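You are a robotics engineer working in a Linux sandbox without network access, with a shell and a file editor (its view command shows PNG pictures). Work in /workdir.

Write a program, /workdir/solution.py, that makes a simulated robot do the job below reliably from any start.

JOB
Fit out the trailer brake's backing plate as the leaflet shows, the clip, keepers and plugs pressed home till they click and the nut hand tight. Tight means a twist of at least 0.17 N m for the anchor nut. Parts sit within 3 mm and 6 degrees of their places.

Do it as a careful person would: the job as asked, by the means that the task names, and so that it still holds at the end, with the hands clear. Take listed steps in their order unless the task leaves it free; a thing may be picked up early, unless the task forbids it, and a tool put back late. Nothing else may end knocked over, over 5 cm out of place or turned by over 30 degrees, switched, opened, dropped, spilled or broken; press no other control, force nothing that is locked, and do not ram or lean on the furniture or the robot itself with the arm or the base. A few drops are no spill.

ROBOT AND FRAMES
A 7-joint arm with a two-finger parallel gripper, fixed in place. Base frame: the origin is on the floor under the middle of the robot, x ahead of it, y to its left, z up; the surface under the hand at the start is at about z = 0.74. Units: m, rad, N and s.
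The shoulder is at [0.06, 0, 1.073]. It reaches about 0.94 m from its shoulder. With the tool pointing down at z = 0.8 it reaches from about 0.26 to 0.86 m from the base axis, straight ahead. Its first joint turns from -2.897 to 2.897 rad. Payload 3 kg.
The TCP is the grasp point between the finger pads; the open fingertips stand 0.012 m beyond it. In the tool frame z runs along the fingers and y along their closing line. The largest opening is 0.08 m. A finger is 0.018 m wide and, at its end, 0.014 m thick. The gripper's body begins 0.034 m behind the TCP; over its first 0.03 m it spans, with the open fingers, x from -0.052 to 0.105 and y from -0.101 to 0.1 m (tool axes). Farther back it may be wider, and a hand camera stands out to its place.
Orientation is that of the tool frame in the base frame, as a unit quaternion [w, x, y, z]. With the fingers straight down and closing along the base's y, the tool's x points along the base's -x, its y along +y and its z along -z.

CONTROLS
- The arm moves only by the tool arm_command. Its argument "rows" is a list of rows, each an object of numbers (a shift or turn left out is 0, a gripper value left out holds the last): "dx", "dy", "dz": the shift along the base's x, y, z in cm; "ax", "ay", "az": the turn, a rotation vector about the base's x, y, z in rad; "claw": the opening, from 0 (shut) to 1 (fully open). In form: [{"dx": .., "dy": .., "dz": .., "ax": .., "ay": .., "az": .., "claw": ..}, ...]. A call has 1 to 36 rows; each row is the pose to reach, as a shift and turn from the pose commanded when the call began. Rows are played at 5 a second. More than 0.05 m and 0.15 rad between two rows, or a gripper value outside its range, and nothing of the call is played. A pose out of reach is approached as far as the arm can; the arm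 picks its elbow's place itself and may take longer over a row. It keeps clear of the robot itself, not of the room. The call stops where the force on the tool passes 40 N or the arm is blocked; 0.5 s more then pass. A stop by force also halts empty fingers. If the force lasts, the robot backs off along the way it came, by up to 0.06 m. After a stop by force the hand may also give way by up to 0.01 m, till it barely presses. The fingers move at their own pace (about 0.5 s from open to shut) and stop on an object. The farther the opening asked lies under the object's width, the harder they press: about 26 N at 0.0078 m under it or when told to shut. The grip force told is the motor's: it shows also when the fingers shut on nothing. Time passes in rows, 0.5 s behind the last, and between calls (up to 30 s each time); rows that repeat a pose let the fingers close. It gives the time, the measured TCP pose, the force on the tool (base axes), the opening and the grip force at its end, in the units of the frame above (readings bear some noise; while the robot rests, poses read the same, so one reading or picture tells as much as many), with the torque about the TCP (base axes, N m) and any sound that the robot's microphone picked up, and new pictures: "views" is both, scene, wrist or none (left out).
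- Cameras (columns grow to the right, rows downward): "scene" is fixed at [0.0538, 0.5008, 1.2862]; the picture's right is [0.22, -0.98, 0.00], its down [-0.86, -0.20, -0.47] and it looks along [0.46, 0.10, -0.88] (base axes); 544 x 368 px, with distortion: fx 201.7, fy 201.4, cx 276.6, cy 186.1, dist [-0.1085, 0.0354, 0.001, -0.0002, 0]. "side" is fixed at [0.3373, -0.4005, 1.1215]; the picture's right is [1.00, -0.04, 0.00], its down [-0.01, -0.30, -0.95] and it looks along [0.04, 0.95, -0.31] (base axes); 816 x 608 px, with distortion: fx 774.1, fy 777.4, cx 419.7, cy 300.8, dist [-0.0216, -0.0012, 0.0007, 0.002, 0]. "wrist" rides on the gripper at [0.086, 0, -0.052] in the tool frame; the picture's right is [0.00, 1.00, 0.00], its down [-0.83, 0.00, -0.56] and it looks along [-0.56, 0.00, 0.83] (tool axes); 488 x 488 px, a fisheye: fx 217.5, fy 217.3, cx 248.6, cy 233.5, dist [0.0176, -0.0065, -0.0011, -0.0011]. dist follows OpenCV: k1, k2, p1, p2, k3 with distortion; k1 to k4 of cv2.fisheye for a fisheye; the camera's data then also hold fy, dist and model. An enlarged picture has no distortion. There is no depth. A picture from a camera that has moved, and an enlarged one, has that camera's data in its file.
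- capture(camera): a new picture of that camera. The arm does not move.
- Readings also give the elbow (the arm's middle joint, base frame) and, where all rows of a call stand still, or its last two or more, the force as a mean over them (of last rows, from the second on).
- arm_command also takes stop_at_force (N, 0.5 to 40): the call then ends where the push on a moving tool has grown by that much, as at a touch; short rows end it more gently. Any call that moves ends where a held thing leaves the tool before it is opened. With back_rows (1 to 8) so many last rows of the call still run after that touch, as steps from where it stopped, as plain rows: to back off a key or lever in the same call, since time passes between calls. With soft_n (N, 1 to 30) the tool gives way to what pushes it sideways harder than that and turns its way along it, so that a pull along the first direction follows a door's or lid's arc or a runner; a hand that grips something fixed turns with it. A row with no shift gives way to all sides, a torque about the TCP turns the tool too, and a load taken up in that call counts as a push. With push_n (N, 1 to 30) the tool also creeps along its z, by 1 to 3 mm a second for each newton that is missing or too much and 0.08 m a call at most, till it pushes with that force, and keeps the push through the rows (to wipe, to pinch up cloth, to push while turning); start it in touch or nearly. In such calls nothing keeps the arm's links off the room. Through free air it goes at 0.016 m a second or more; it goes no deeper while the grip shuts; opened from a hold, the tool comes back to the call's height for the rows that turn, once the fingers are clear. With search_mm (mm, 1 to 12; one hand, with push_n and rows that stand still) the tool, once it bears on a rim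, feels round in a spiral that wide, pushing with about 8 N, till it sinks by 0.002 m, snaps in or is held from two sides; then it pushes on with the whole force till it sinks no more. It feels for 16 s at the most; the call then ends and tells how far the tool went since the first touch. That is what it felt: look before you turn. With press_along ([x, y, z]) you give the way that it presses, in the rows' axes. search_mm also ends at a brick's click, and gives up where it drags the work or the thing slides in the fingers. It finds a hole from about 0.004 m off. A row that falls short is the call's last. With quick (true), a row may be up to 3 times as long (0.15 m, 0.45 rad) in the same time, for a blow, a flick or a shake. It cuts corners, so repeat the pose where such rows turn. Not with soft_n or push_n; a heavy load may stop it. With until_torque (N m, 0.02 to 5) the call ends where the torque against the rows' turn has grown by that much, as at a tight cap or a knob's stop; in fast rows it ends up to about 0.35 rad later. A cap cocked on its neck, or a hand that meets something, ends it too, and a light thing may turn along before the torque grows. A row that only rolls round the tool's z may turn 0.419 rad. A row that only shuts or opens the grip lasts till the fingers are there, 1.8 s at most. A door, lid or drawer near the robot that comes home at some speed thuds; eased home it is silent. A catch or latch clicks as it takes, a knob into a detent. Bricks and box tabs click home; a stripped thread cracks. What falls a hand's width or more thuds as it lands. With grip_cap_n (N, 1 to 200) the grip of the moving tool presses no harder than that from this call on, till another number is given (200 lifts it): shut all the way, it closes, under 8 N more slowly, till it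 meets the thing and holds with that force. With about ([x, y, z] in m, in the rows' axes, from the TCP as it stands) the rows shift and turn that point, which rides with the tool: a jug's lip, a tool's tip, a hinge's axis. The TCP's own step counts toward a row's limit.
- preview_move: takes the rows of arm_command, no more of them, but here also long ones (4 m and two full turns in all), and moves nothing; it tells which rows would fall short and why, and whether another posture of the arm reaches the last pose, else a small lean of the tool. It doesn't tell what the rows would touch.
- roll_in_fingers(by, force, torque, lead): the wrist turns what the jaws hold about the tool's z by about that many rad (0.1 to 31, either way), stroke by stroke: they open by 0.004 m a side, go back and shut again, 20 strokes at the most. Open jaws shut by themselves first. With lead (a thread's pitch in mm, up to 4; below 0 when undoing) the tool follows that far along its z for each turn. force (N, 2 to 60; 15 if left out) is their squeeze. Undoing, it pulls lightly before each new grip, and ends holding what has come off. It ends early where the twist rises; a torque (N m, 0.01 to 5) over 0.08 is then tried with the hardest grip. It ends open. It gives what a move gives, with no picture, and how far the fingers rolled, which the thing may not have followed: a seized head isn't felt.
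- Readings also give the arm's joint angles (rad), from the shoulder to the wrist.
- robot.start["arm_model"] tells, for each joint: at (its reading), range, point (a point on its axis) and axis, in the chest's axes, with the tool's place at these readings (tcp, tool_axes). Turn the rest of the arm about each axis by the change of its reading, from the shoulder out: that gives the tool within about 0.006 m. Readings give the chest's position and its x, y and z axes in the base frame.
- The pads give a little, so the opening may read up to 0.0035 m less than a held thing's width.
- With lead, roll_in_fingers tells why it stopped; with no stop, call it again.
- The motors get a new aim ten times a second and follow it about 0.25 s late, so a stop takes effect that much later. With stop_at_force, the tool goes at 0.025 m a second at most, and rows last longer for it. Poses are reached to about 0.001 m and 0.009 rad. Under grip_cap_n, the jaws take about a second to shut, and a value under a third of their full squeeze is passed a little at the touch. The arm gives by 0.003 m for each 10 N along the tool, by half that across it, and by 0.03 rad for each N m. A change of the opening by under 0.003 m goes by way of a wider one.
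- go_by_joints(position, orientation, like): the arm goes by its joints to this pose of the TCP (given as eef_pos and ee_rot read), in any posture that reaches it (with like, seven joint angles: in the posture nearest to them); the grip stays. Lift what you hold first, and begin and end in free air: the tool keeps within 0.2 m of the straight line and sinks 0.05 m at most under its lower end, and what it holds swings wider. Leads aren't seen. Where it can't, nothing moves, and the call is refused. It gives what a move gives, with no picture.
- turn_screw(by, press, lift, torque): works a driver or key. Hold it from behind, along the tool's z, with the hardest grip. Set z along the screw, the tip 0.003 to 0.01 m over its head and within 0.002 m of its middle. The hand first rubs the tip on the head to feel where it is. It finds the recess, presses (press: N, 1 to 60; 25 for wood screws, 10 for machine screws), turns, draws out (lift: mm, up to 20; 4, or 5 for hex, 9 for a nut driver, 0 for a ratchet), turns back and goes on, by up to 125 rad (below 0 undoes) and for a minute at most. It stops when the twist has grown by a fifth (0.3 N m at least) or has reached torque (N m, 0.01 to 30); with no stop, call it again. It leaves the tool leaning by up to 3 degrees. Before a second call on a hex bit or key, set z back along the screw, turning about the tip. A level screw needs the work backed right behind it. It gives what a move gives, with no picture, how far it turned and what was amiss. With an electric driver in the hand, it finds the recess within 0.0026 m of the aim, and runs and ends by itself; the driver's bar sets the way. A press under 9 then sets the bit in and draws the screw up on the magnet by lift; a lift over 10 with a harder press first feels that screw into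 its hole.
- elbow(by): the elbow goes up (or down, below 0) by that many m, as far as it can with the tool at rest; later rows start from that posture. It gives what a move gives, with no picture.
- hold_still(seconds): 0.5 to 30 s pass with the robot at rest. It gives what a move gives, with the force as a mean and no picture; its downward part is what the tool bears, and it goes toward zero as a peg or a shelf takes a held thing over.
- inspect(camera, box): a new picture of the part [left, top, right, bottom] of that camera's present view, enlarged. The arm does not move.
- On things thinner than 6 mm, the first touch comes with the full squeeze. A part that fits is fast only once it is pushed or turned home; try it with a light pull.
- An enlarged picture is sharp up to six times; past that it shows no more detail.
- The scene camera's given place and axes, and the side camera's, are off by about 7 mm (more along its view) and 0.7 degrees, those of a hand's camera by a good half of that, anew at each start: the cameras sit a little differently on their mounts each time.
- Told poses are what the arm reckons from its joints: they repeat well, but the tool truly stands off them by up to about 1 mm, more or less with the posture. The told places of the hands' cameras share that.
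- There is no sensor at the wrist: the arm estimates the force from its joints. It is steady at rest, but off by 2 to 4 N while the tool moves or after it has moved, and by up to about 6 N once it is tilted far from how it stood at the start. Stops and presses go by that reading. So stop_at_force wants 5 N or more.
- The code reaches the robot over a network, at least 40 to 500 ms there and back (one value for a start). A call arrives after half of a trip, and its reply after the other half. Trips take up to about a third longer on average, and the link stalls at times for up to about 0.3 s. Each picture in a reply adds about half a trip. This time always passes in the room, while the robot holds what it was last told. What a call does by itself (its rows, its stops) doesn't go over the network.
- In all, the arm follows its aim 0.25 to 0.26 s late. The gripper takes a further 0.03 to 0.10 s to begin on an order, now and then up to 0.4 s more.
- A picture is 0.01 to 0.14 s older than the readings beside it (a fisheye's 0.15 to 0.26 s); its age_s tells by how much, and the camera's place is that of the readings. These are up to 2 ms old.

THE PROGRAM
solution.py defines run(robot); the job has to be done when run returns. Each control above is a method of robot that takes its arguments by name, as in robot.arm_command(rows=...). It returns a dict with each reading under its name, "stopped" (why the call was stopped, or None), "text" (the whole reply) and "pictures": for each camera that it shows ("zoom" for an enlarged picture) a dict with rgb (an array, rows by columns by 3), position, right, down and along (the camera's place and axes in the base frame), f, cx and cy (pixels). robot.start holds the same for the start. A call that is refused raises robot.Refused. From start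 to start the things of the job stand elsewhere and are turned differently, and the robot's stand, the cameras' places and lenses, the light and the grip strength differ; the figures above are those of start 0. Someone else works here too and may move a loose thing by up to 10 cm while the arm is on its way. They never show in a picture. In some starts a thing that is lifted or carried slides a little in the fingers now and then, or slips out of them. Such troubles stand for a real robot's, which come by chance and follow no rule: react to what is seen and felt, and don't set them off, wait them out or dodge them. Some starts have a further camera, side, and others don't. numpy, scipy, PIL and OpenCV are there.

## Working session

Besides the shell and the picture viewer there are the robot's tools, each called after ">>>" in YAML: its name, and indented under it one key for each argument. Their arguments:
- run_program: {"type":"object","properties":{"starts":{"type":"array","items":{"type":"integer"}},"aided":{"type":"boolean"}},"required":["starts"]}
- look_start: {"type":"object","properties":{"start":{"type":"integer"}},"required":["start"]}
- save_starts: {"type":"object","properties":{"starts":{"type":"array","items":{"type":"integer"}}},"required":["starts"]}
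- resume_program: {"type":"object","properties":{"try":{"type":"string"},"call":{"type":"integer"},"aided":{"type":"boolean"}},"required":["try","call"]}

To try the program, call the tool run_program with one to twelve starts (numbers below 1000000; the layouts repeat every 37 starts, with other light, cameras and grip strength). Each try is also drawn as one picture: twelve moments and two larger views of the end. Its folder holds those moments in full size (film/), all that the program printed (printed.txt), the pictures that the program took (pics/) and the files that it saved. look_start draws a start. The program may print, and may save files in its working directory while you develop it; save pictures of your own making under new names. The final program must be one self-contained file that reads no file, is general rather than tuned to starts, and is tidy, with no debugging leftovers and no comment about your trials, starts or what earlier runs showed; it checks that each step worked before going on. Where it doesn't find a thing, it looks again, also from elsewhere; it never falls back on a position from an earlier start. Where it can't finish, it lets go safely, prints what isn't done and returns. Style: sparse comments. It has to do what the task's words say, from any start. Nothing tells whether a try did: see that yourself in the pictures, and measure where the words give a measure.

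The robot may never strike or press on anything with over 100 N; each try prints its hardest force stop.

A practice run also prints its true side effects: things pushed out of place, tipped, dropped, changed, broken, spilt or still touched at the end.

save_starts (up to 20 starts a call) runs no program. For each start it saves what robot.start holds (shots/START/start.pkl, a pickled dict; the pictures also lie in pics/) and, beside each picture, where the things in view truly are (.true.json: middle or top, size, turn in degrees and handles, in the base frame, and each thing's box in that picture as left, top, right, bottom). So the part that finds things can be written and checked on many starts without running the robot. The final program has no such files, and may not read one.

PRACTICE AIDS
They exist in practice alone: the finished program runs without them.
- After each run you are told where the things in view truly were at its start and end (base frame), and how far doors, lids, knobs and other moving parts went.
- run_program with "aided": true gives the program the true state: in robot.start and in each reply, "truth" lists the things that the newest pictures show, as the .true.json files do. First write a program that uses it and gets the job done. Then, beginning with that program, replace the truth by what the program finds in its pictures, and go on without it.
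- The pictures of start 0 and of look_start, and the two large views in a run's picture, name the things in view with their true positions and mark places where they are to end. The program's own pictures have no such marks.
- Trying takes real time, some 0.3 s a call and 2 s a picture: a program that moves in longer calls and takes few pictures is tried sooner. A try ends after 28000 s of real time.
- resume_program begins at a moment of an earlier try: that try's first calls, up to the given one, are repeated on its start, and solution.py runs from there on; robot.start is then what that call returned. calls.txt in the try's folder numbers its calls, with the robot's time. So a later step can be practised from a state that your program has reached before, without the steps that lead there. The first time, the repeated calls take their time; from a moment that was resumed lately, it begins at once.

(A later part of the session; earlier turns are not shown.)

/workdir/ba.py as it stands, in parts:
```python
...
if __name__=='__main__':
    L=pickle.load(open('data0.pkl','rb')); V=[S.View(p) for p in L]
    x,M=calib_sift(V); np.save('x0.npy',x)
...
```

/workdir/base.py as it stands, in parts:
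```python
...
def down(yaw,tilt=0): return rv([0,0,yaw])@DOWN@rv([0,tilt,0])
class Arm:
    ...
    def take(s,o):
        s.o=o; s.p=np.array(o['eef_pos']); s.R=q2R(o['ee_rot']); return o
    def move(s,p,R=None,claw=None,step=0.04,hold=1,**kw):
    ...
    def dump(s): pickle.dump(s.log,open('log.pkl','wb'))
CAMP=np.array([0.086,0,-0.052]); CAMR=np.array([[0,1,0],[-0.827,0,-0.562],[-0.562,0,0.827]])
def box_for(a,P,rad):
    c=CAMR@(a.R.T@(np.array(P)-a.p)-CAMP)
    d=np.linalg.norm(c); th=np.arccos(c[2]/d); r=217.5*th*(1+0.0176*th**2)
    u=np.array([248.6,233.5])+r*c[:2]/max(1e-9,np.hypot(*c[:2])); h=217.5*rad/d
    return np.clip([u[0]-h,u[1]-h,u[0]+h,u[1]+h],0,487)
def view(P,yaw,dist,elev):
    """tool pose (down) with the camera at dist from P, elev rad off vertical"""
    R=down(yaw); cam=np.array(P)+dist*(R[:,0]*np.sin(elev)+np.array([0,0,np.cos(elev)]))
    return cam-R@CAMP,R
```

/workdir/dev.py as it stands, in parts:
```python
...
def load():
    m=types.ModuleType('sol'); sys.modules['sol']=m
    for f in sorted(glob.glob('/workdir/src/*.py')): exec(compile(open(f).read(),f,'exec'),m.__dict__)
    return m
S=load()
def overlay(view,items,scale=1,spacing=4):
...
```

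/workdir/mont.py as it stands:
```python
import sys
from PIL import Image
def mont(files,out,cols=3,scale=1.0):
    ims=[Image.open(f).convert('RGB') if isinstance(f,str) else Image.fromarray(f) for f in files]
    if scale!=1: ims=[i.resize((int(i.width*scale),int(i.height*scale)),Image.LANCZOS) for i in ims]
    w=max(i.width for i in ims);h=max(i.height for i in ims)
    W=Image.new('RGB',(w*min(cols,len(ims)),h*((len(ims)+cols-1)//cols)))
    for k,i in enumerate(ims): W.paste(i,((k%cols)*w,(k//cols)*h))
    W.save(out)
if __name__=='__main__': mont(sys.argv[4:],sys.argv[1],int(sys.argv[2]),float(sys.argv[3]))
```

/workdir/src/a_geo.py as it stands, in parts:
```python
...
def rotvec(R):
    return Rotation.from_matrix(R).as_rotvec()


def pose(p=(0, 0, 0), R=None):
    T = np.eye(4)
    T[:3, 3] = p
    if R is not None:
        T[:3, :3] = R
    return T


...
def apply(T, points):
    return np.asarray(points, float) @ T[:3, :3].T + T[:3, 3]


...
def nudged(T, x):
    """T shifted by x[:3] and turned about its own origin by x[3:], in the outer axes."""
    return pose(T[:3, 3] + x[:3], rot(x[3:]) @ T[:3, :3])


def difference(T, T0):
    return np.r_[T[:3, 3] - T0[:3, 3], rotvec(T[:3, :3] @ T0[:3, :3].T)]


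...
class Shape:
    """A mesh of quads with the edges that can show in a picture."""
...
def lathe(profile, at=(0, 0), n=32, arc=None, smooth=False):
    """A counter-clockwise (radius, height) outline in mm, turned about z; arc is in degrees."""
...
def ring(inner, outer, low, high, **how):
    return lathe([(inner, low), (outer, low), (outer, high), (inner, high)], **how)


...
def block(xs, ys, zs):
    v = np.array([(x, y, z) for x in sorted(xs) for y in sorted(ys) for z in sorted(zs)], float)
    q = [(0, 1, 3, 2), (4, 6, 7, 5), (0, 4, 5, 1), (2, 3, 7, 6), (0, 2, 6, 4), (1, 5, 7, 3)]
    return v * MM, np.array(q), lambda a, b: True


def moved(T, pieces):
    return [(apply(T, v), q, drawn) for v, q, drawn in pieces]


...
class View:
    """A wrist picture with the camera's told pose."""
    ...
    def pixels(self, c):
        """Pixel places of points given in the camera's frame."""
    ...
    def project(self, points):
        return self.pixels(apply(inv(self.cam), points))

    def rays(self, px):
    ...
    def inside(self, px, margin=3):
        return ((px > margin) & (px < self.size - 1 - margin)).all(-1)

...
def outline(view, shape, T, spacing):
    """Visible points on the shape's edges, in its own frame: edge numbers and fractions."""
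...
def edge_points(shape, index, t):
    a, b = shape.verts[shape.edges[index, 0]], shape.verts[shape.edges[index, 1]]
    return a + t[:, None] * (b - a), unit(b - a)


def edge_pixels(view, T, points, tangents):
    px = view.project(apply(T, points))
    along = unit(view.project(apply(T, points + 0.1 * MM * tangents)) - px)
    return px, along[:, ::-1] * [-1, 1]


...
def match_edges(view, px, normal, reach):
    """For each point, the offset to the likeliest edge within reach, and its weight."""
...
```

View /workdir/tmp/m.png

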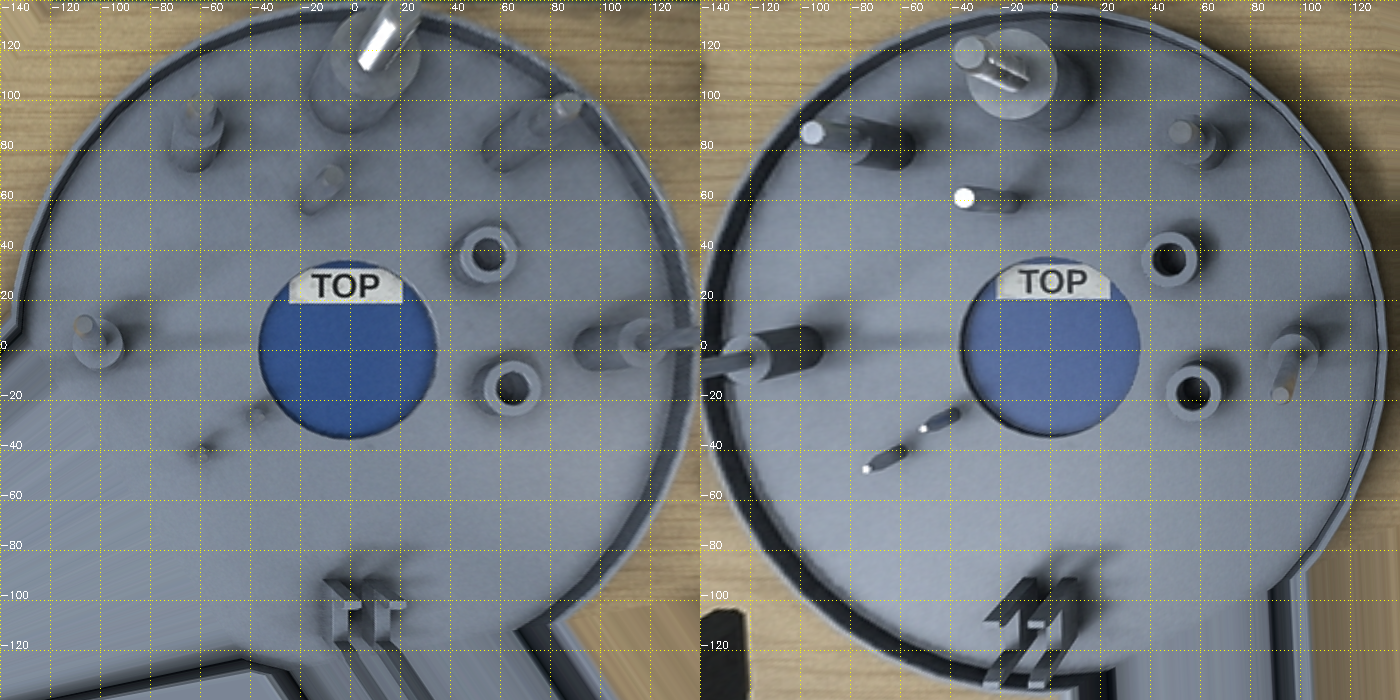

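```bash
cd /workdir; cat > pfit.py <<'E'
from dev import *
def pfit(views,build,par,T,x,free_cam=False,reaches=(10,8,6,4,3,3),fixed=(),posew=(5,5,5,50,50,50),spacing=4,pw=3.0,verbose=True):
    """par: dict of mm/deg values; returns par,T,x"""
    names=[k for k in par if k not in fixed]; par=dict(par); p0=dict(par); T0=T.copy(); x=x.copy(); x0=x.copy()
    for reach in reaches:
        for v in views: v.cam=v.told@S.nudged(np.eye(4),x)
        sh=S.Shape(build(**par)); alt=[S.Shape(build(**{**par,k:par[k]+0.01})) for k in names]
        J=[];r=[];w=[]
        for v in views:
            i,t=S.outline(v,sh,T,spacing)
            if len(i)<3: continue
            p,tg=S.edge_points(sh,i,t); px,n=S.edge_pixels(v,T,p,tg); d,ww=S.match_edges(v,px,n,reach)
            cols=[((v.project(S.apply(T,S.edge_points(a,i,t)[0]))-px)*n).sum(1)/0.01 for a in alt]
            for k in range(6): cols.append(((v.project(S.apply(S.nudged(T,np.eye(6)[k]*1e-5),p))-px)*n).sum(1)/0.01)
            for k in range(6): cols.append(((v.pixels(S.apply(S.inv(v.told@S.nudged(np.eye(4),x+np.eye(6)[k]*1e-5))@T,p))-px)*n).sum(1)/0.01)
            J.append(np.array(cols).T); r.append(d); w.append(ww)
        J=np.vstack(J);r=np.concatenate(r);w=np.concatenate(w)
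        pr=1/np.r_[[pw]*len(names),posew,[3 if free_cam else 1e-4]*6]**2
        cur=np.r_[[par[k]-p0[k] for k in names],S.difference(T,T0)*1e3,(x-x0)*1e3]
        dx=np.zeros(J.shape[1])
        for it in range(6):
            e=r-J@dx; W=w/(1+(e/(0.25*reach))**2)**(2 if it>2 else 1)
            H=(J.T*W)@J+np.diag(pr); dx=np.linalg.solve(H,J.T@(W*r)-pr*cur)
        for k,dv in zip(names,dx): par[k]+=dv
        T=S.nudged(T,dx[-12:-6]*1e-3); x=x+dx[-6:]*1e-3
    for v in views: v.cam=v.told@S.nudged(np.eye(4),x)
    if verbose:
        sd=np.sqrt(np.diag(np.linalg.inv(H)))
        print(' '.join('%s=%.2f%s'%(k,par[k],'?' if s>0.3 else '') for k,s in zip(names,sd)))
        print('T',np.round(T[:3,3],4),np.round(np.degrees(S.rotvec(T[:3,:3])),2),'x',np.round(x*1e3,2),'res',np.round(np.median(abs(e[w>0.2])),2),len(e))
    return par,T,x
def fingers(op=80):
    return S.Shape([S.block((-11,11),(s*(op/2-2),s*(op/2+18)),(-16,14)) for s in(1,-1)]+[S.block((-13,13),(s*(op/2+3),s*(op/2+30)),(-45,-5)) for s in(1,-1)]+[S.block((-30,30),(-100,100),(-100,-34))])
def views0():
    L=pickle.load(open('data0.pkl','rb')); V=[S.View(p) for p in L]; f=fingers()
    for v,p in zip(V,L): v.blockers=[(f,S.pose(p['tp'],p['tR']))]
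    return V
E
cat > fitplate.py <<'E'
from pfit import *
V=views0(); x=np.load('x0b.npy')
def build(hole,th,ri,ro,rh,hx,hy,br,bh,hr,hh,hc,px,py,pr,ph,pc,ay,ar,ah,sr,sh,sc,lx,ly,lr,lh,lc,g1x,g1y,g2x,g2y,gr,gh,s1x,s1y,s2x,s2y,so,si,soh,c0,c1,cy0,cy1,cf,cg,chh,ch):
    P=[S.lathe([(hole,-th),(ro,-th),(ro,rh),(ri,rh),(ri,0),(hole,0)],n=64)]
    for s in(1,-1):
        P+=[S.rod(br,0,bh,at=(s*hx,hy)),S.rod(hr,bh,hh,hc,at=(s*hx,hy)),S.rod(br,0,bh,at=(s*px,py)),S.rod(pr,bh,ph,pc,at=(s*px,py))]
        P+=[S.block((s*c0,s*c1),(cy0,cy1),(0,ch)),S.block((s*c0,s*c1),(cy0,cy0+cf),(ch,chh)),S.block((s*c0,s*c1),(cy1-cg,cy1),(ch,chh))]
    P+=[S.rod(ar,0,ah,at=(0,ay)),S.rod(sr,ah,sh,sc,at=(0,ay)),S.rod(lr,0,lh,lc,at=(lx,ly)),S.rod(gr,0,gh,1.2,at=(g1x,g1y)),S.rod(gr,0,gh,1.2,at=(g2x,g2y)),S.ring(si,so,0,soh,at=(s1x,s1y)),S.ring(si,so,0,soh,at=(s2x,s2y))]
    return P
par=dict(hole=35,th=4,ri=127,ro=130,rh=6,hx=100,hy=0,br=9,bh=20,hr=3,hh=60,hc=1,px=63,py=80,pr=5,ph=32,pc=1,ay=104,ar=17,ah=26,sr=6,sh=50,sc=1,lx=-16,ly=60,lr=4.5,lh=26,lc=1,g1x=-37,g1y=-25,g2x=-60,g2y=-41,gr=2.5,gh=12,s1x=51,s1y=36,s2x=60,s2y=-16,so=11,si=6,soh=7,c0=5,c1=11,cy0=-115,cy1=-92,cf=4,cg=4,chh=22,ch=10)
if __name__=='__main__':
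    T=S.pose([.3195,.4840,.7615],S.rot([0,0,-np.pi/4]))
    par,T,x=pfit(V[:25],build,par,T,x,reaches=(16,16,12,10,8,6,4,3),free_cam=False,posew=(5,5,5,1,1,20))
    pickle.dump((par,T,x),open('tmp/plate.pkl','wb'))
    sh=S.Shape(build(**par))
    mont([overlay(V[i],[(sh,T)],1,3) for i in (0,20,1,2,22,23)],'tmp/m.png',3)
E
rm -f tmp/m.png; time python3 fitplate.py
```

```text
hole=35.91 th=0.15 ri=131.74 ro=131.77 rh=5.96 hx=99.13 hy=0.11 br=9.05 bh=18.63 hr=3.17 hh=58.44 hc=0.85 px=62.25 py=79.81 pr=3.79 ph=30.52 pc=0.00 ay=102.24 ar=16.10 ah=22.48 sr=6.21 sh=51.77 sc=-0.02 lx=-15.60 ly=58.13 lr=3.48 lh=24.54 lc=0.04 g1x=-36.98 g1y=-25.85 g2x=-59.82 g2y=-43.79 gr=1.09 gh=13.58? s1x=50.77 s1y=35.48 s2x=59.86 s2y=-16.11 so=10.92 si=6.36 soh=8.03 c0=5.00 c1=10.91 cy0=-115.86 cy1=-92.07 cf=4.02 cg=2.64 chh=22.30 ch=11.22
T [0.3202 0.4846 0.7607] [  0.12   0.06 -44.92] x [-1.99  2.67  8.74 -0.98  4.37 -2.03] res 0.4 22972
real	0m10.963s
user	0m11.846s
sys	0m0.300s
```

View /workdir/tmp/m.png

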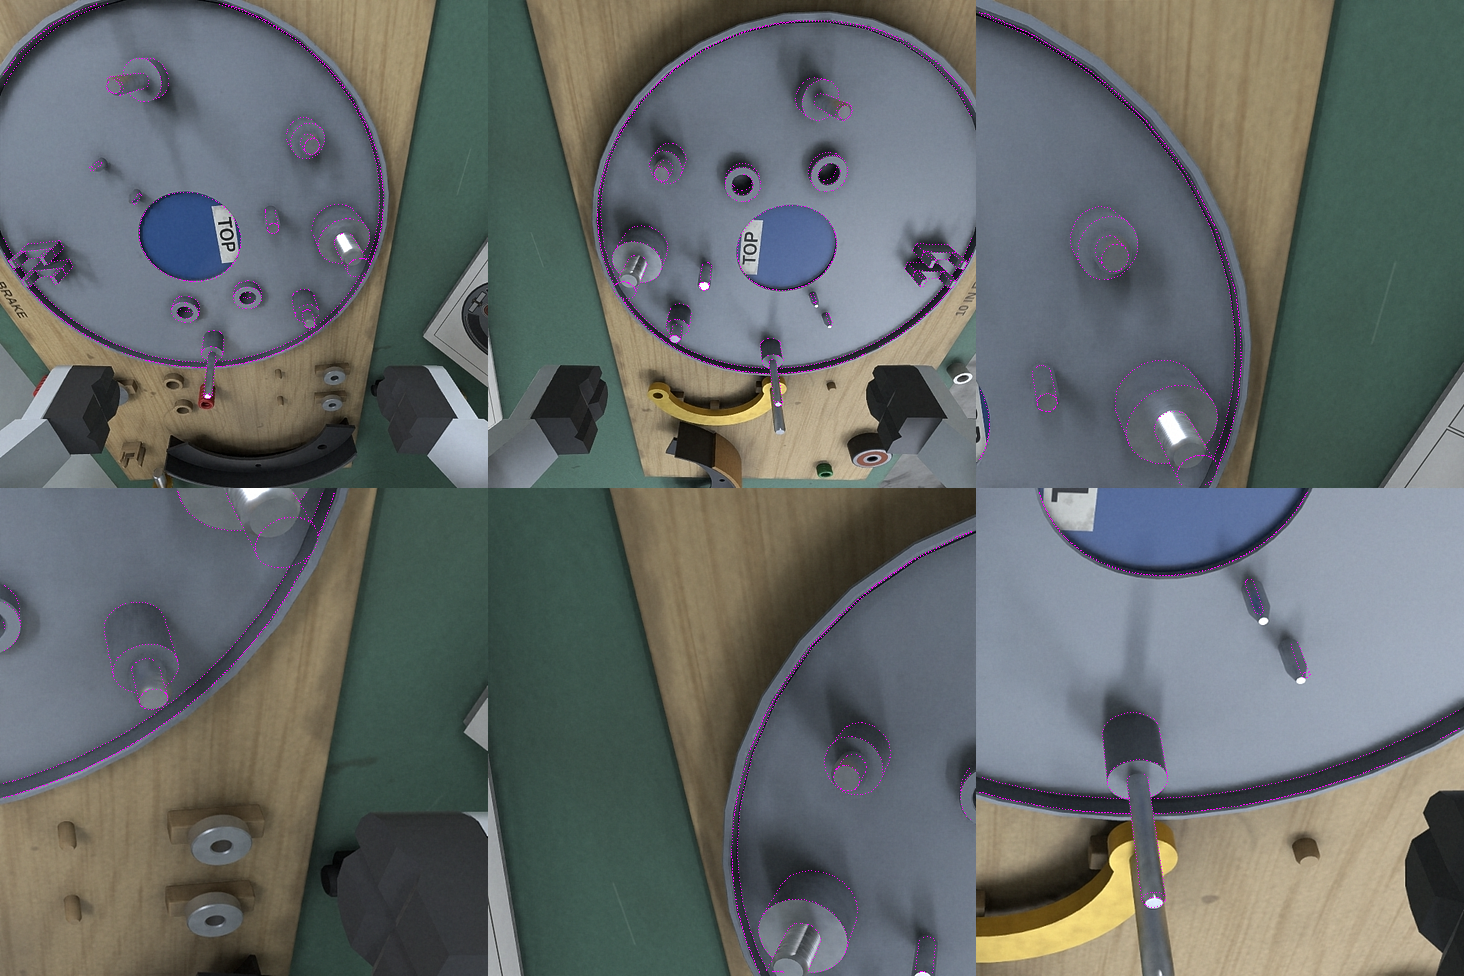

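```bash
cd /workdir; cat > fitplate2.py <<'E'
from pfit import *
import fitplate
V=fitplate.V
par,T,x=pickle.load(open('tmp/plate.pkl','rb'))
def mk(n,ph):
    def build(**p):
        P=fitplate.build(**p)
        P[0]=S.ring(p['hole'],128,-p['th'],0,n=48)
        return P[:1]+S.moved(S.pose(R=S.rot([0,0,ph*2*np.pi/n])),[S.ring(p['ri'],p['ro'],-3,p['rh'],n=n)])+P[1:]
    return build
par.update(th=3,ri=132,ro=135,pr=4.8,pc=1.2,ph=31,lr=4.5,lc=1.2,lh=25,sc=1,sh=52,gr=2.5,cg=4,hc=.8)
for n,ph in((32,0),(32,.5),(36,0),(36,.5),(40,0),(40,.5),(48,0),(48,.5)):
    sh=S.Shape(mk(n,ph)(**par)[1:2]); tot=[]
    for v in V[:25]:
        v.cam=v.told@S.nudged(np.eye(4),x)
        i,t=S.outline(v,sh,T,4)
        if len(i)<30: continue
        p,tg=S.edge_points(sh,i,t); px,nn=S.edge_pixels(v,T,p,tg); d,w=S.match_edges(v,px,nn,3)
        a=np.arctan2(p[:,1],p[:,0]); k=(w>0.3)&(p[:,2]>0.004)&(np.hypot(p[:,0],p[:,1])>0.1335)
        tot.append(np.median(abs(np.diff(d[k],1))) if k.sum()>20 else np.nan)
    print(n,ph,np.round(np.nanmean(tot),3),end='; ')
E
python3 fitplate2.py
```

```text
32 0 0.193; 32 0.5 0.186; 36 0 0.181; 36 0.5 0.174; 40 0 0.084; 40 0.5 0.261; 48 0 0.16; 48 0.5 0.155; 
```

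```bash
cd /workdir; sed -i '/^for n,ph in/,$d' fitplate2.py; cat >> fitplate2.py <<'E'
b=mk(40,0)
par,T,x=pfit(V[:25],b,par,T,x,reaches=(4,3,3,2.5,2,2),free_cam=True,posew=(5,5,1,1,1,20),fixed=('pc','lc','sc','hc'))
pickle.dump((par,T,x),open('tmp/plate2.pkl','wb'))
sh=S.Shape(b(**par))
def crop(i,P,h=60):
    u=V[i].project(S.apply(T,np.array(P)*1e-3)); im=overlay(V[i],[(sh,T)],4,2); a,b_=np.clip((u-h).astype(int),0,487-2*h)*4
    return im[b_:b_+8*h,a:a+8*h]
def best(P,k):
    sc=[]
    for i,v in enumerate(V[:25]):
        Q=S.apply(T,np.array(P)*1e-3); u=v.project(Q); d=v.cam[:3,3]-Q
        sc.append(v.focal[0]*np.hypot(d[0],d[1])/d@d if 0 else v.focal[0]*np.hypot(d[0],d[1])/(d@d)*v.inside(u,45))
    return crop(np.argsort(sc)[::-1][k],P)
mont([best(P,k) for P,k in (((-62,80,20),0),((-16,58,12),0),((0,102,35),0),((0,-104,10),0),((0,-104,10),1),((-48,-35,6),0))],'tmp/m.png',3)
E
rm -f tmp/m.png; python3 fitplate2.py
```

```text
hole=35.74 th=1.81 ri=131.45 ro=134.58 rh=5.48 hx=98.40 hy=0.04 br=8.97 bh=18.58 hr=3.12 hh=58.22 px=61.83 py=79.23 pr=4.94 ph=30.34 ay=101.32 ar=15.98 ah=22.51 sr=6.23 sh=52.85 lx=-15.44 ly=57.73 lr=4.53 lh=24.33 g1x=-36.31 g1y=-26.43 g2x=-58.28 g2y=-43.59 gr=2.08 gh=13.61 s1x=50.42 s1y=35.25 s2x=59.49 s2y=-16.00 so=10.87 si=6.31 soh=8.01 c0=4.96 c1=10.82 cy0=-115.05 cy1=-91.56 cf=3.92 cg=3.85 chh=22.22 ch=11.28
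T [0.3204 0.4848 0.761 ] [  0.07   0.07 -44.89] x [-1.98  3.29  9.84  1.49  4.91 -2.5 ] res 0.34 26320
```

View /workdir/tmp/m.png

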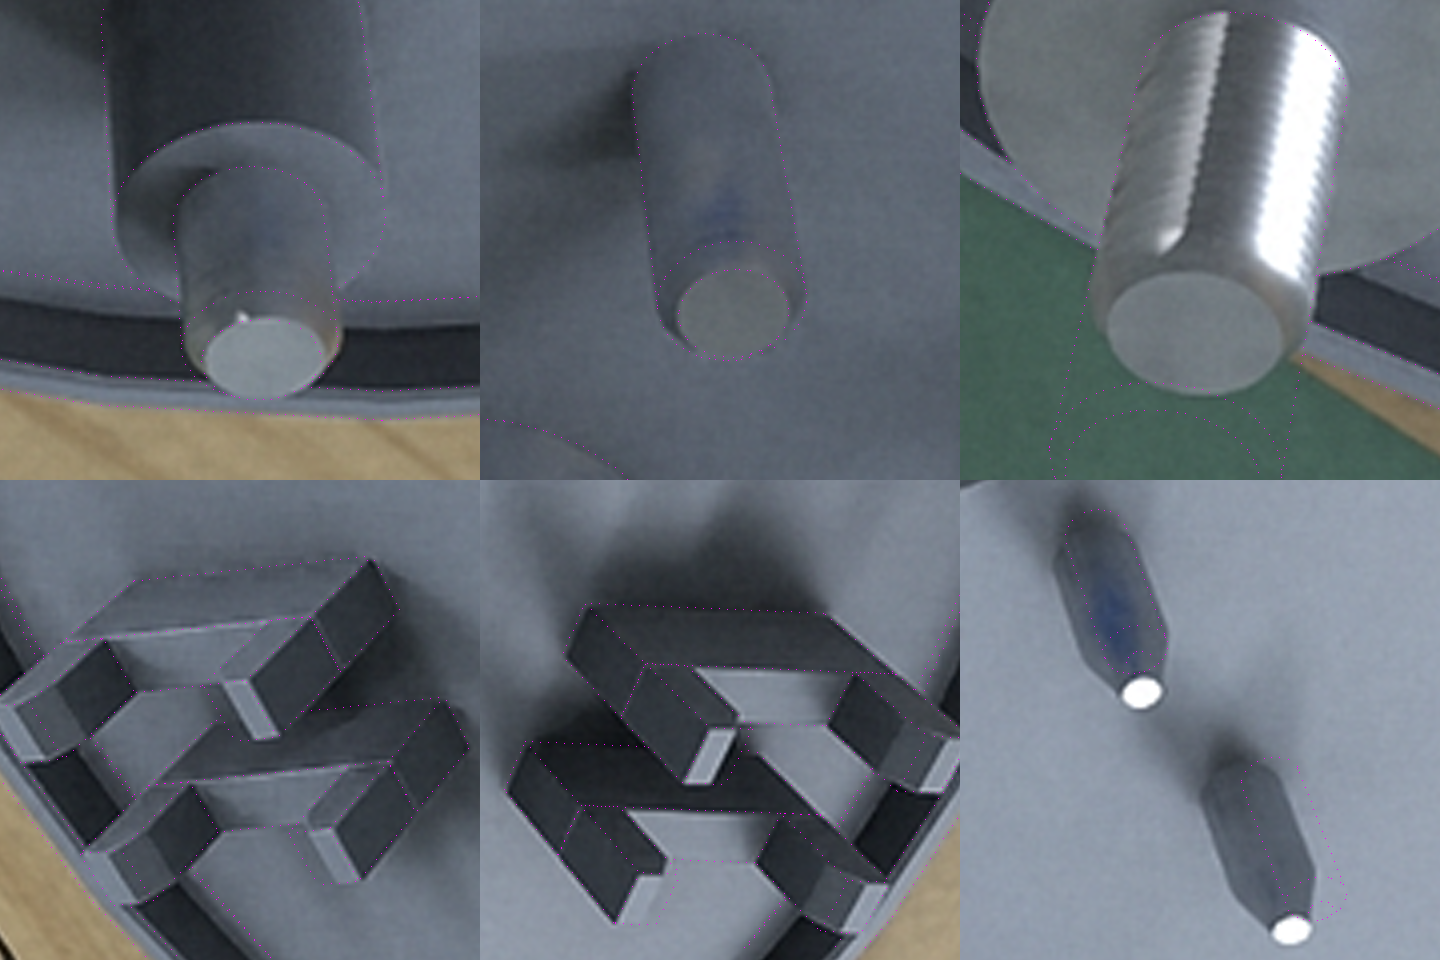

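```bash
cd /workdir; cat > solution.py <<'E'
import sys; sys.path.insert(0,'/workdir')
from base import *
def run(robot):
    a=Arm(robot)
    def go(p,R,**k):
        a.move(p,R,hold=2,**k)
    def shot(tag,P,rad): return a.shot(tag,box_for(a,P,rad))
    go([0.36,0.05,1.0],down(0))
    a.shot('hand_side',[300,30,560,330],'side')
    go([0.36,0.05,1.0],down(1.5708),claw=0.3)
    a.shot('hand_front',[220,30,620,330],'side')
    go([0.36,0.05,1.0],down(0),claw=0.3)
    for c in (1,0.6,0.25,0):
        go(a.cp,a.cR,claw=c); a.take(robot.hold_still(seconds=1)); p=a.shot('finger',[150,250,350,420] if c<0.7 else [90,250,410,420]); p['opening']=a.o['opening']
    go(a.cp,a.cR,claw=1)
    c=np.array([0.3204,0.4848,0.77]); U=np.array([.7071,-.7071,0]); V=np.array([.7071,.7071,0])
    for yaw,tilt,dist,el in ((-0.6,0,0.15,0.5),(-0.6,0,0.32,0.3),(0.1,0.45,0.26,0.1),(0.785,-0.3,0.22,0.9),(0.785,0.5,0.18,0),(1.5,0,0.15,0.75),(2.2,0.4,0.3,0.2),(2.3,-0.25,0.2,0.85),(3.0,0,0.28,0.3),(3.8,0,0.26,0.1)):
        R0=down(yaw); cam=c+dist*(R0[:,0]*np.sin(el)+np.array([0,0,np.cos(el)])); R=down(yaw,tilt)
        p=cam-R@CAMP
        if p[2]<0.86: p[2]=0.86
        go(p,R); shot('plate',c,0.14); shot('mid',c,0.07)
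    for u,v in ((0.2,-0.06),(0.25,0.06),(0.36,-0.1),(0.36,0.1),(-0.2,0.0),(-0.36,0.1),(-0.36,-0.1)):
        P=c+u*U+v*V-[0,0,0.02]; b=np.arctan2(P[1],P[0])
        for dy in (-0.6,0.6):
            p,R=view(P,b+dy,0.27,0.45); go(p,R); shot('board',P,0.12)
    a.dump()
E
```

```text
(no output)
```

>>> run_program:
  starts: [0]

```text
start 0: the program crashed; ended at 90 s after 70 calls; force stops 0; side effects: none; picture: runs/007_start0/film.png
truly, at the start (base frame, m): curved magnet lever middle [0.223, 0.65, 0.782], turned -45.0 degrees; short green spring middle [-0.006, 0.66, 0.755], turned 115.0 degrees; round brake magnet middle [0.012, 0.583, 0.759], turned 9.0 degrees; brown lined brake shoe middle [0.113, 0.782, 0.769], turned 50.0 degrees; grey lined brake shoe middle [0.548, 0.292, 0.769], turned -45.0 degrees; star wheel adjuster middle [0.508, 0.125, 0.763], turned 130.0 degrees; spring seat middle [0.518, 0.443, 0.76], turned -45.0 degrees; red hold down spring middle [0.301, 0.233, 0.751], turned 19.0 degrees; spring seat middle [0.552, 0.41, 0.76], turned -45.0 degrees; red hold down spring middle [0.438, 0.337, 0.76], turned 140.0 degrees; wide anchor washer middle [0.354, 0.276, 0.759], turned -45.0 degrees; white magnet clip middle [0.071, 0.443, 0.747], turned 149.0 degrees; gold spring keeper middle [0.626, 0.226, 0.754], turned 73.0 degrees; rubber blanking plug middle [0.589, 0.451, 0.751], turned -47.0 degrees; gold spring keeper middle [0.675, 0.492, 0.746], turned 53.0 degrees; rubber blanking plug middle [0.601, 0.167, 0.751], turned 43.0 degrees
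truly, at the end (base frame, m): curved magnet lever middle [0.223, 0.65, 0.782], turned -45.0 degrees; short green spring middle [-0.006, 0.66, 0.755], turned 115.0 degrees; round brake magnet middle [0.012, 0.583, 0.759], turned 9.0 degrees; brown lined brake shoe middle [0.113, 0.782, 0.769], turned 50.0 degrees; grey lined brake shoe middle [0.548, 0.292, 0.769], turned -45.0 degrees; star wheel adjuster middle [0.508, 0.125, 0.763], turned 130.0 degrees; spring seat middle [0.518, 0.443, 0.76], turned -45.0 degrees; red hold down spring middle [0.301, 0.233, 0.751], turned 19.0 degrees; spring seat middle [0.552, 0.41, 0.76], turned -45.0 degrees; red hold down spring middle [0.438, 0.337, 0.76], turned 140.0 degrees; wide anchor washer middle [0.354, 0.276, 0.759], turned -45.0 degrees; white magnet clip middle [0.071, 0.443, 0.747], turned 149.0 degrees; gold spring keeper middle [0.626, 0.226, 0.754], turned 73.0 degrees; rubber blanking plug middle [0.589, 0.451, 0.751], turned -47.0 degrees; gold spring keeper middle [0.675, 0.492, 0.746], turned 53.0 degrees; rubber blanking plug middle [0.601, 0.167, 0.751], turned 43.0 degrees
Traceback (most recent call last):
  File "solution.py", line 25, in run
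    p,R=view(P,b+dy,0.27,0.45); go(p,R); shot('board',P,0.12)
                                         ~~~~^^^^^^^^^^^^^^^^
  File "solution.py", line 7, in shot
    def shot(tag,P,rad): return a.shot(tag,box_for(a,P,rad))
                                ~~~~~~^^^^^^^^^^^^^^^^^^^^^^
  File "/workdir/base.py", line 27, in shot
    o=s.r.inspect(camera=cam,box=[float(b) for b in box]) if box is not None else s.r.capture(camera=cam)
      ~~~~~~~~~~~^^^^^^^^^^^^^^^^^^^^^^^^^^^^^^^^^^^^^^^^
Refused: the box must be [left, top, right, bottom]
```

```bash
cd /workdir; d=$(ls -d runs/*|tail -1); cp $d/log.pkl data1.pkl; rm -f tmp/m.png; python3 - <<'E'
from dev import *
L=pickle.load(open('data1.pkl','rb'))
print([(i,p['tag']) for i,p in enumerate(L)],[p.get('opening') for p in L[2:6]])
for p in L[:2]: print(p['f'],p['cx'],p['cy'],p['tp'])
mont([L[0]['rgb'],L[1]['rgb']],'tmp/m.png',2)
mont([p['rgb'] for p in L[3:6]],'tmp/m2.png',3)
E
```

```text
cp: cannot stat 'runs/007_start0/log.pkl': No such file or directory
Traceback (most recent call last):
  File "<stdin>", line 2, in <module>
FileNotFoundError: [Errno 2] No such file or directory: 'data1.pkl'
```

View /workdir/tmp/m.png

```text
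The path /workdir/tmp/m.png does not exist. Please provide a valid path.
```

View /workdir/tmp/m2.png

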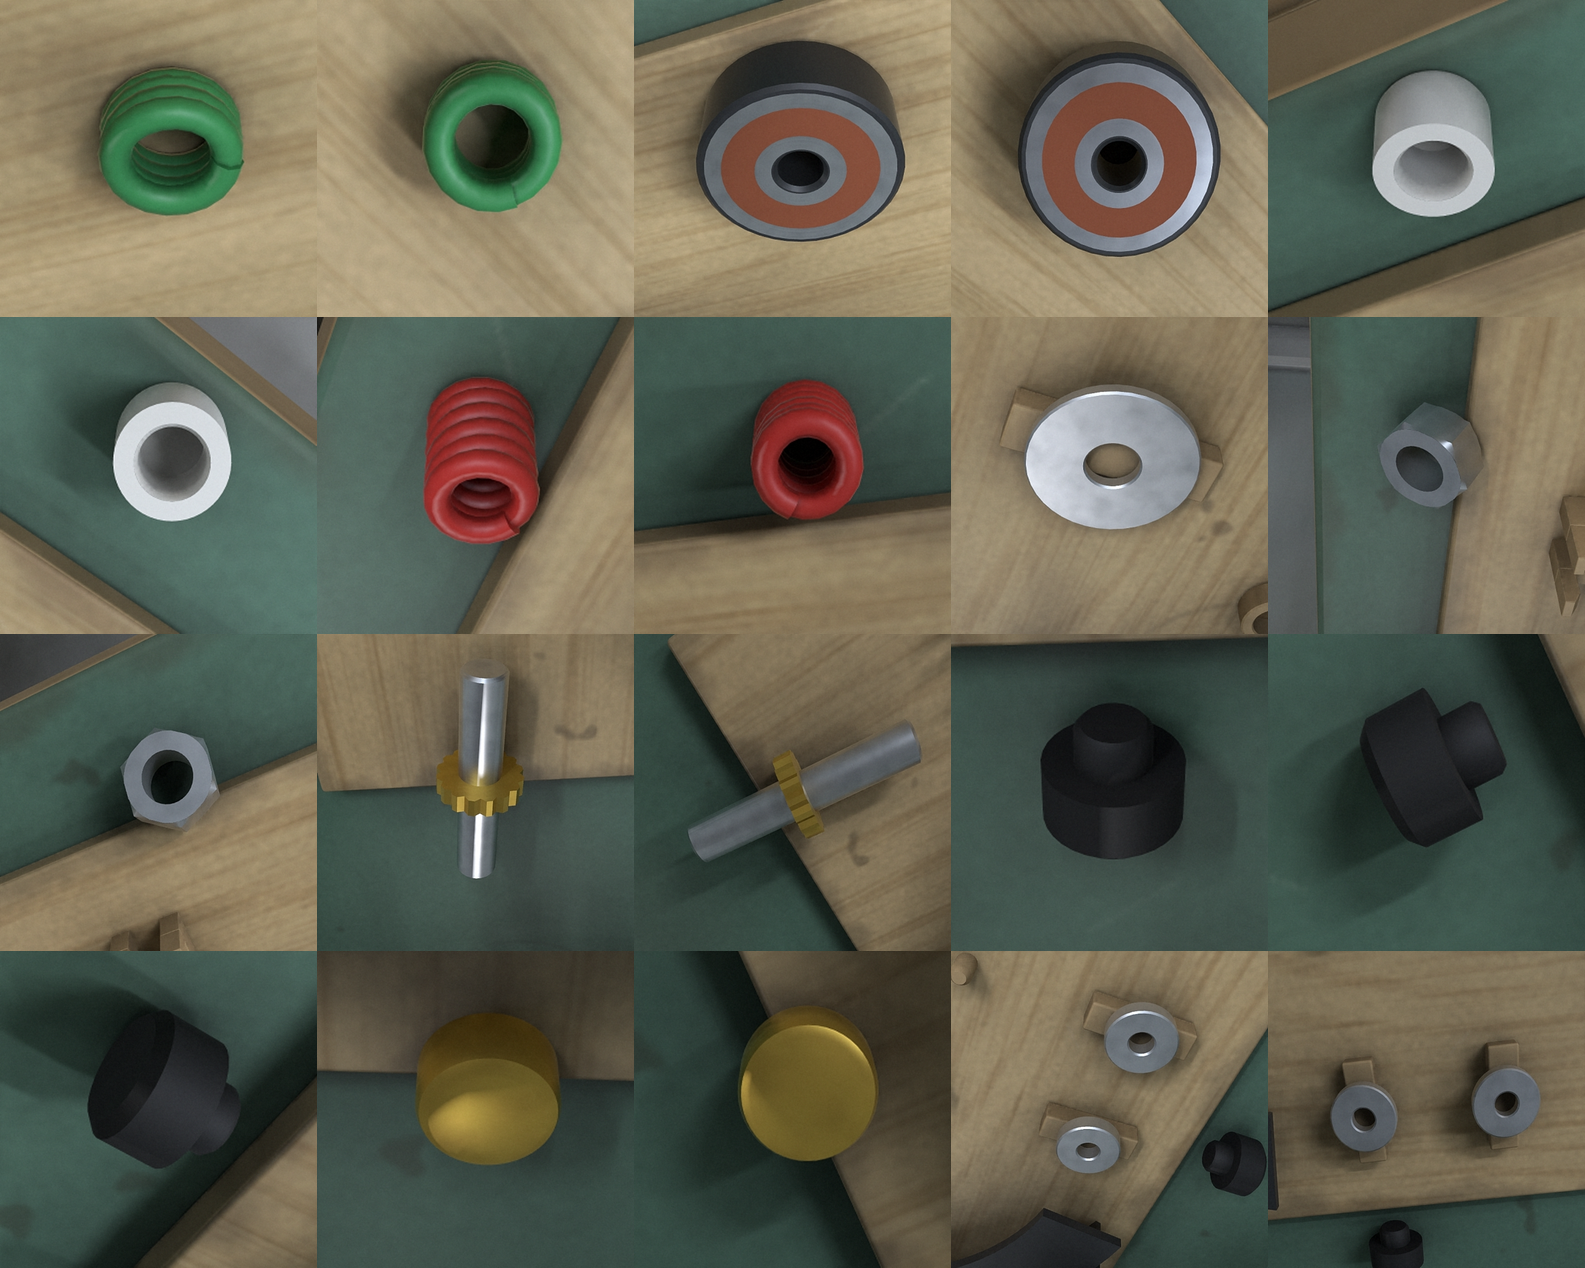

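```bash
cd /workdir; rm -f tmp/*.png; cat >> dev.py <<'E'
from PIL import Image
def pics(run,pat='*'):
    out=[]
    for f in sorted(glob.glob(f'{run}/pics/{pat}.png')):
        p=json.load(open(f[:-3]+'json')); p['rgb']=np.array(Image.open(f).convert('RGB')); p['name']=os.path.basename(f)[:-4]; out.append(p)
    return out
_a=np.arctan2(0.5626,0.8267)
MOUNT=S.pose([0.0865,0,-0.052],np.array([[0,1,0],[-np.cos(_a),0,-np.sin(_a)],[-np.sin(_a),0,np.cos(_a)]]).T)
E
python3 - <<'E'
from dev import *
L=pics('runs/007_start0','*zoom')
print([(i,p['name'][:3]) for i,p in enumerate(L)])
for p in L[:2]: print(p['f'],p['cx'],p['cy'])
for i,p in enumerate(L[20:]): print(i+20,np.round((S.View(p).told@S.inv(MOUNT))[:3,[0,3]].T.ravel(),2))
mont([L[0]['rgb'],L[1]['rgb']],'tmp/m.png',2)
mont([p['rgb'] for p in L[3:6]],'tmp/m2.png',3)
E
```

```text
[(0, '002'), (1, '005'), (2, '010'), (3, '014'), (4, '017'), (5, '021'), (6, '025'), (7, '026'), (8, '028'), (9, '029'), (10, '032'), (11, '033'), (12, '035'), (13, '036'), (14, '039'), (15, '040'), (16, '042'), (17, '043'), (18, '046'), (19, '047'), (20, '049'), (21, '050'), (22, '053'), (23, '054'), (24, '056'), (25, '057'), (26, '060'), (27, '062'), (28, '064'), (29, '067'), (30, '069'), (31, '072'), (32, '074'), (33, '077'), (34, '079'), (35, '081')]
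1562.8 387.7 546.8
1560.6 408.3 546.9
20 [ 0.65 -0.72 -0.24  0.36  0.44  0.87]
21 [ 0.65 -0.72 -0.24  0.36  0.44  0.87]
22 [ 0.99 -0.14  0.    0.32  0.48  0.99]
23 [ 0.99 -0.14  0.    0.32  0.48  0.99]
24 [0.79 0.61 0.01 0.27 0.45 0.98]
25 [0.79 0.61 0.01 0.27 0.45 0.98]
26 [-0.66  0.75  0.    0.35  0.35  0.95]
27 [-0.66  0.75 -0.    0.35  0.35  0.95]
28 [0.5  0.87 0.   0.45 0.43 0.95]
29 [-0.49  0.87  0.    0.46  0.41  0.95]
30 [ 0.82  0.57 -0.    0.41  0.25  0.95]
31 [-0.24  0.97 -0.01  0.42  0.22  0.95]
32 [ 0.74  0.67 -0.    0.55  0.39  0.95]
33 [-0.27  0.96 -0.01  0.56  0.36  0.95]
34 [-0.16  0.99  0.    0.4   0.47  0.95]
35 [-0.57  0.82  0.    0.41  0.47  0.95]
```

View /workdir/tmp/m.png

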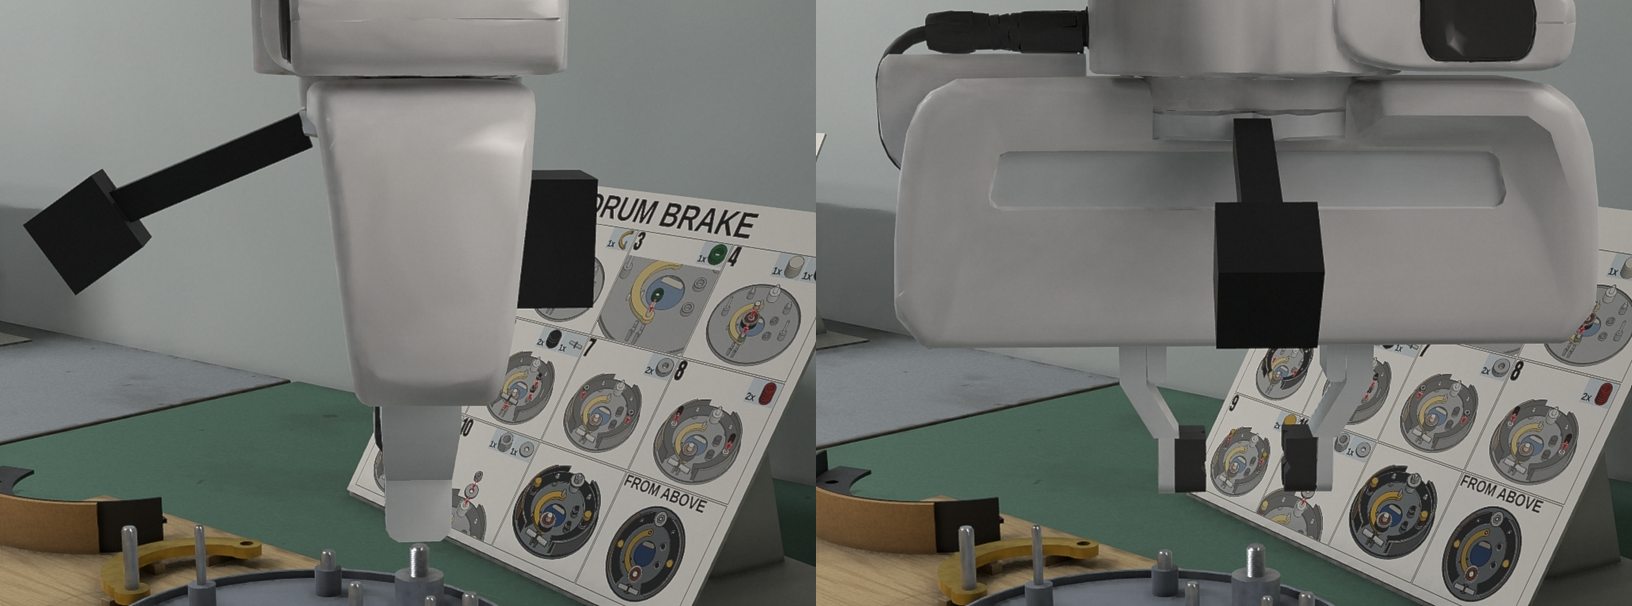

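View /workdir/tmp/m2.png

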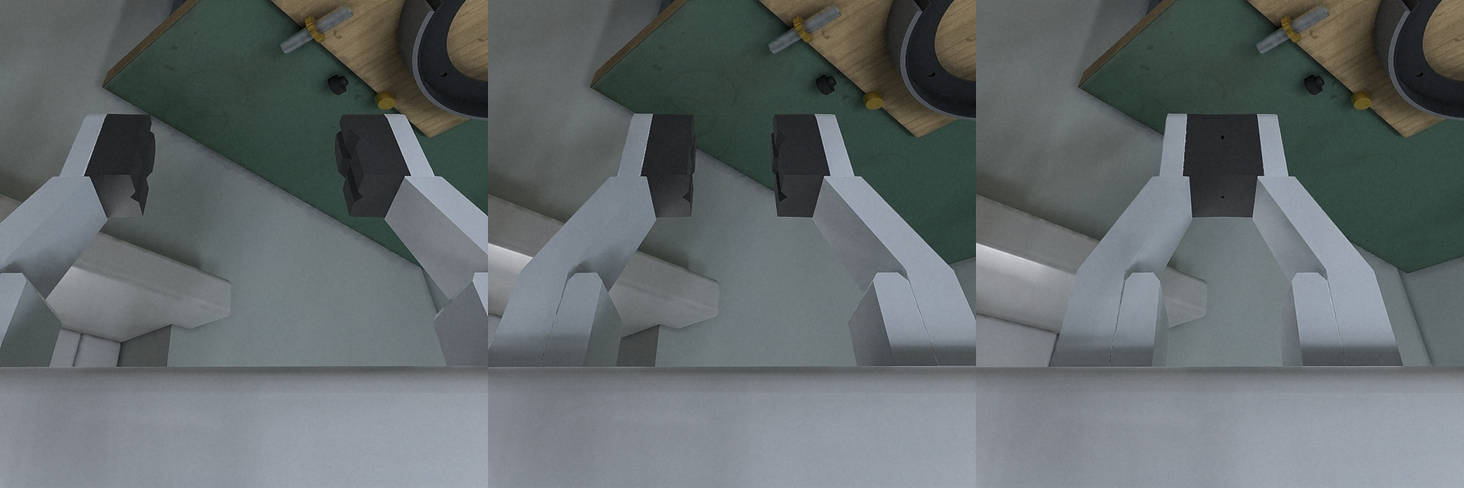

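```bash
cd /workdir; rm -f tmp/*.png; cat >> pfit.py <<'E'
def views1():
    L=pics('runs/007_start0','*zoom')[6:34]; V=[S.View(p) for p in L]; f=fingers()
    for v in V: v.blockers=[(f,v.told@S.inv(MOUNT))]
    return V
E
python3 - <<'E'
from dev import *
L=pics('runs/007_start0','*zoom'); v=S.View(L[0])
def un(u,y):
    d=v.rays(np.array(u,float)); return v.cam[:3,3]+d*(y-v.cam[1,3])/d[1]
tip=un((418,541),0.05-0.054)
for n,u,y in (('boxLL',(520,307),.035),('boxLR',(593,307),.035),('boxUR',(597,180),.035),('cam',(77,294),.037),('cam',(24,226),.037),('cam',(144,246),.037),('body',(358,398),-.05),('body',(493,398),-.05),('body',(310,90),-.045),('body',(535,90),-.045),('wr',(255,70),0.05),('wr',(568,70),0.05)):
    p=un(u,y)-tip; print(n,np.round([-p[0]*1e3,12-p[2]*1e3],1))
E
cat > fitplate3.py <<'E'
from pfit import *
V=views0()[:25]+views1()[:20]
par,T,x=pickle.load(open('tmp/plate2.pkl','rb'))
def build(hole,th,ri,ro,rh,hx,hy,br,bh,hr,hh,hc,px,py,pr,ph,pc,ay,ar,ah,sr,sh,sc,lx,ly,lr,lh,lc,g1x,g1y,g2x,g2y,gr,gh,s1x,s1y,s2x,s2y,so,si,soh,c0,c1,cy0,cy1,cf,cg,chh,ch):
    P=[S.ring(hole,128,-th,0,n=48),S.ring(ri,ro,-3,rh,n=40)]
    for s in(1,-1):
        P+=[S.rod(br,0,bh,at=(s*hx,hy)),S.rod(hr,bh,hh,hc,at=(s*hx,hy)),S.rod(br,0,bh,at=(s*px,py)),S.rod(pr,bh,ph,pc,at=(s*px,py))]
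        P+=[S.block((s*c0,s*c1),(cy0,cy1),(0,ch)),S.block((s*c0,s*c1),(cy0,cy0+cf),(ch,chh-3)),S.block((s*c0,s*c1),(cy1-cf,cy1),(ch,chh-3)),S.block((s*c0,s*c1),(cy0,cy0+cg),(chh-3,chh)),S.block((s*c0,s*c1),(cy1-cg,cy1),(chh-3,chh))]
    P+=[S.rod(ar,0,ah,at=(0,ay)),S.rod(sr,ah,sh,sc,at=(0,ay)),S.rod(lr,0,lh,lc,at=(lx,ly)),S.ring(si,so,0,soh,at=(s1x,s1y)),S.ring(si,so,0,soh,at=(s2x,s2y))]
    P+=[S.lathe([(0,0),(gr,0),(gr,gh-4),(1.1,gh),(0,gh)],at=a,n=16) for a in ((g1x,g1y),(g2x,g2y))]
    return P
par.update(cf=4.5,cg=1.5,g2x=-59,g2y=-42.3,gr=2.5)
par,T,x=pfit(V,build,par,T,x,reaches=(8,6,4,3,3,2.5,2,2),free_cam=True,posew=(5,5,3,1,1,20),fixed=('pc','lc','sc','hc'))
pickle.dump((par,T,x),open('tmp/plate3.pkl','wb'))
# per-view residual pose
sh=build(**par)
for v in V[25:]:
    _,T2,_=pfit([v],lambda:sh,{},T,x,reaches=(3,2,2),posew=(2,2,2,.1,.1,.1),verbose=False); print(np.round(S.difference(T2,T)[:3]*1e3,2),end=' ')
E
python3 fitplate3.py
```

```text
boxLL [-30.5 -44. ]
boxLR [-51.1 -43.9]
boxUR [-50.8 -78.7]
cam [ 92.8 -48.1]
cam [106.1 -66.7]
cam [ 73.7 -61.2]
body [ 16.7 -37. ]
body [-14.3 -36.8]
body [  26.6 -104.5]
body [ -22.7 -104.4]
wr [  42.5 -107.3]
wr [ -44.  -107.3]
hole=35.57 th=1.74 ri=131.70 ro=134.83 rh=3.72 hx=98.64 hy=-0.00 br=9.09 bh=16.84 hr=3.15 hh=56.46 px=61.97 py=79.29 pr=4.96 ph=28.52 ay=101.81 ar=16.10 ah=20.43 sr=6.25 sh=50.88 lx=-15.48 ly=57.92 lr=4.56 lh=22.38 g1x=-38.35 g1y=-26.84 g2x=-59.60 g2y=-41.71 gr=2.94 gh=12.25 s1x=50.64 s1y=35.41 s2x=59.68 s2y=-16.03 so=10.89 si=6.29 soh=6.02 c0=4.91 c1=10.96 cy0=-115.19 cy1=-91.91 cf=3.63 cg=1.27 chh=22.72 ch=9.25
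T [0.3202 0.4847 0.7624] [  0.1    0.06 -44.9 ] x [-2.15  2.71  9.73  0.06  5.58 -1.95] res 0.41 50959
[ 0.27 -0.4   0.04] [-0.12 -0.19  0.21] [-0.24  0.47 -0.84] [-0.51  0.86  1.06] [ 0.09 -0.04  0.21] [-0.01  0.08  0.04] [-0.04 -0.24 -0.15] [-0.12 -0.22  0.08] [-0.17 -0.05  0.32] [-0.01  0.32 -0.17] [-0.05 -0.07 -0.06] [-0.03 -0.01  0.08] [ 0.17 -0.03 -0.27] [ 0.18 -0.11 -0.38] [-0.22 -0.01 -0.23] [-0.21  0.02 -0.25] [ 0.27  0.14 -0.  ] [0.17 0.11 0.1 ] [-0.23  0.39 -0.17] [-0.15 -0.06 -0.28] 
```

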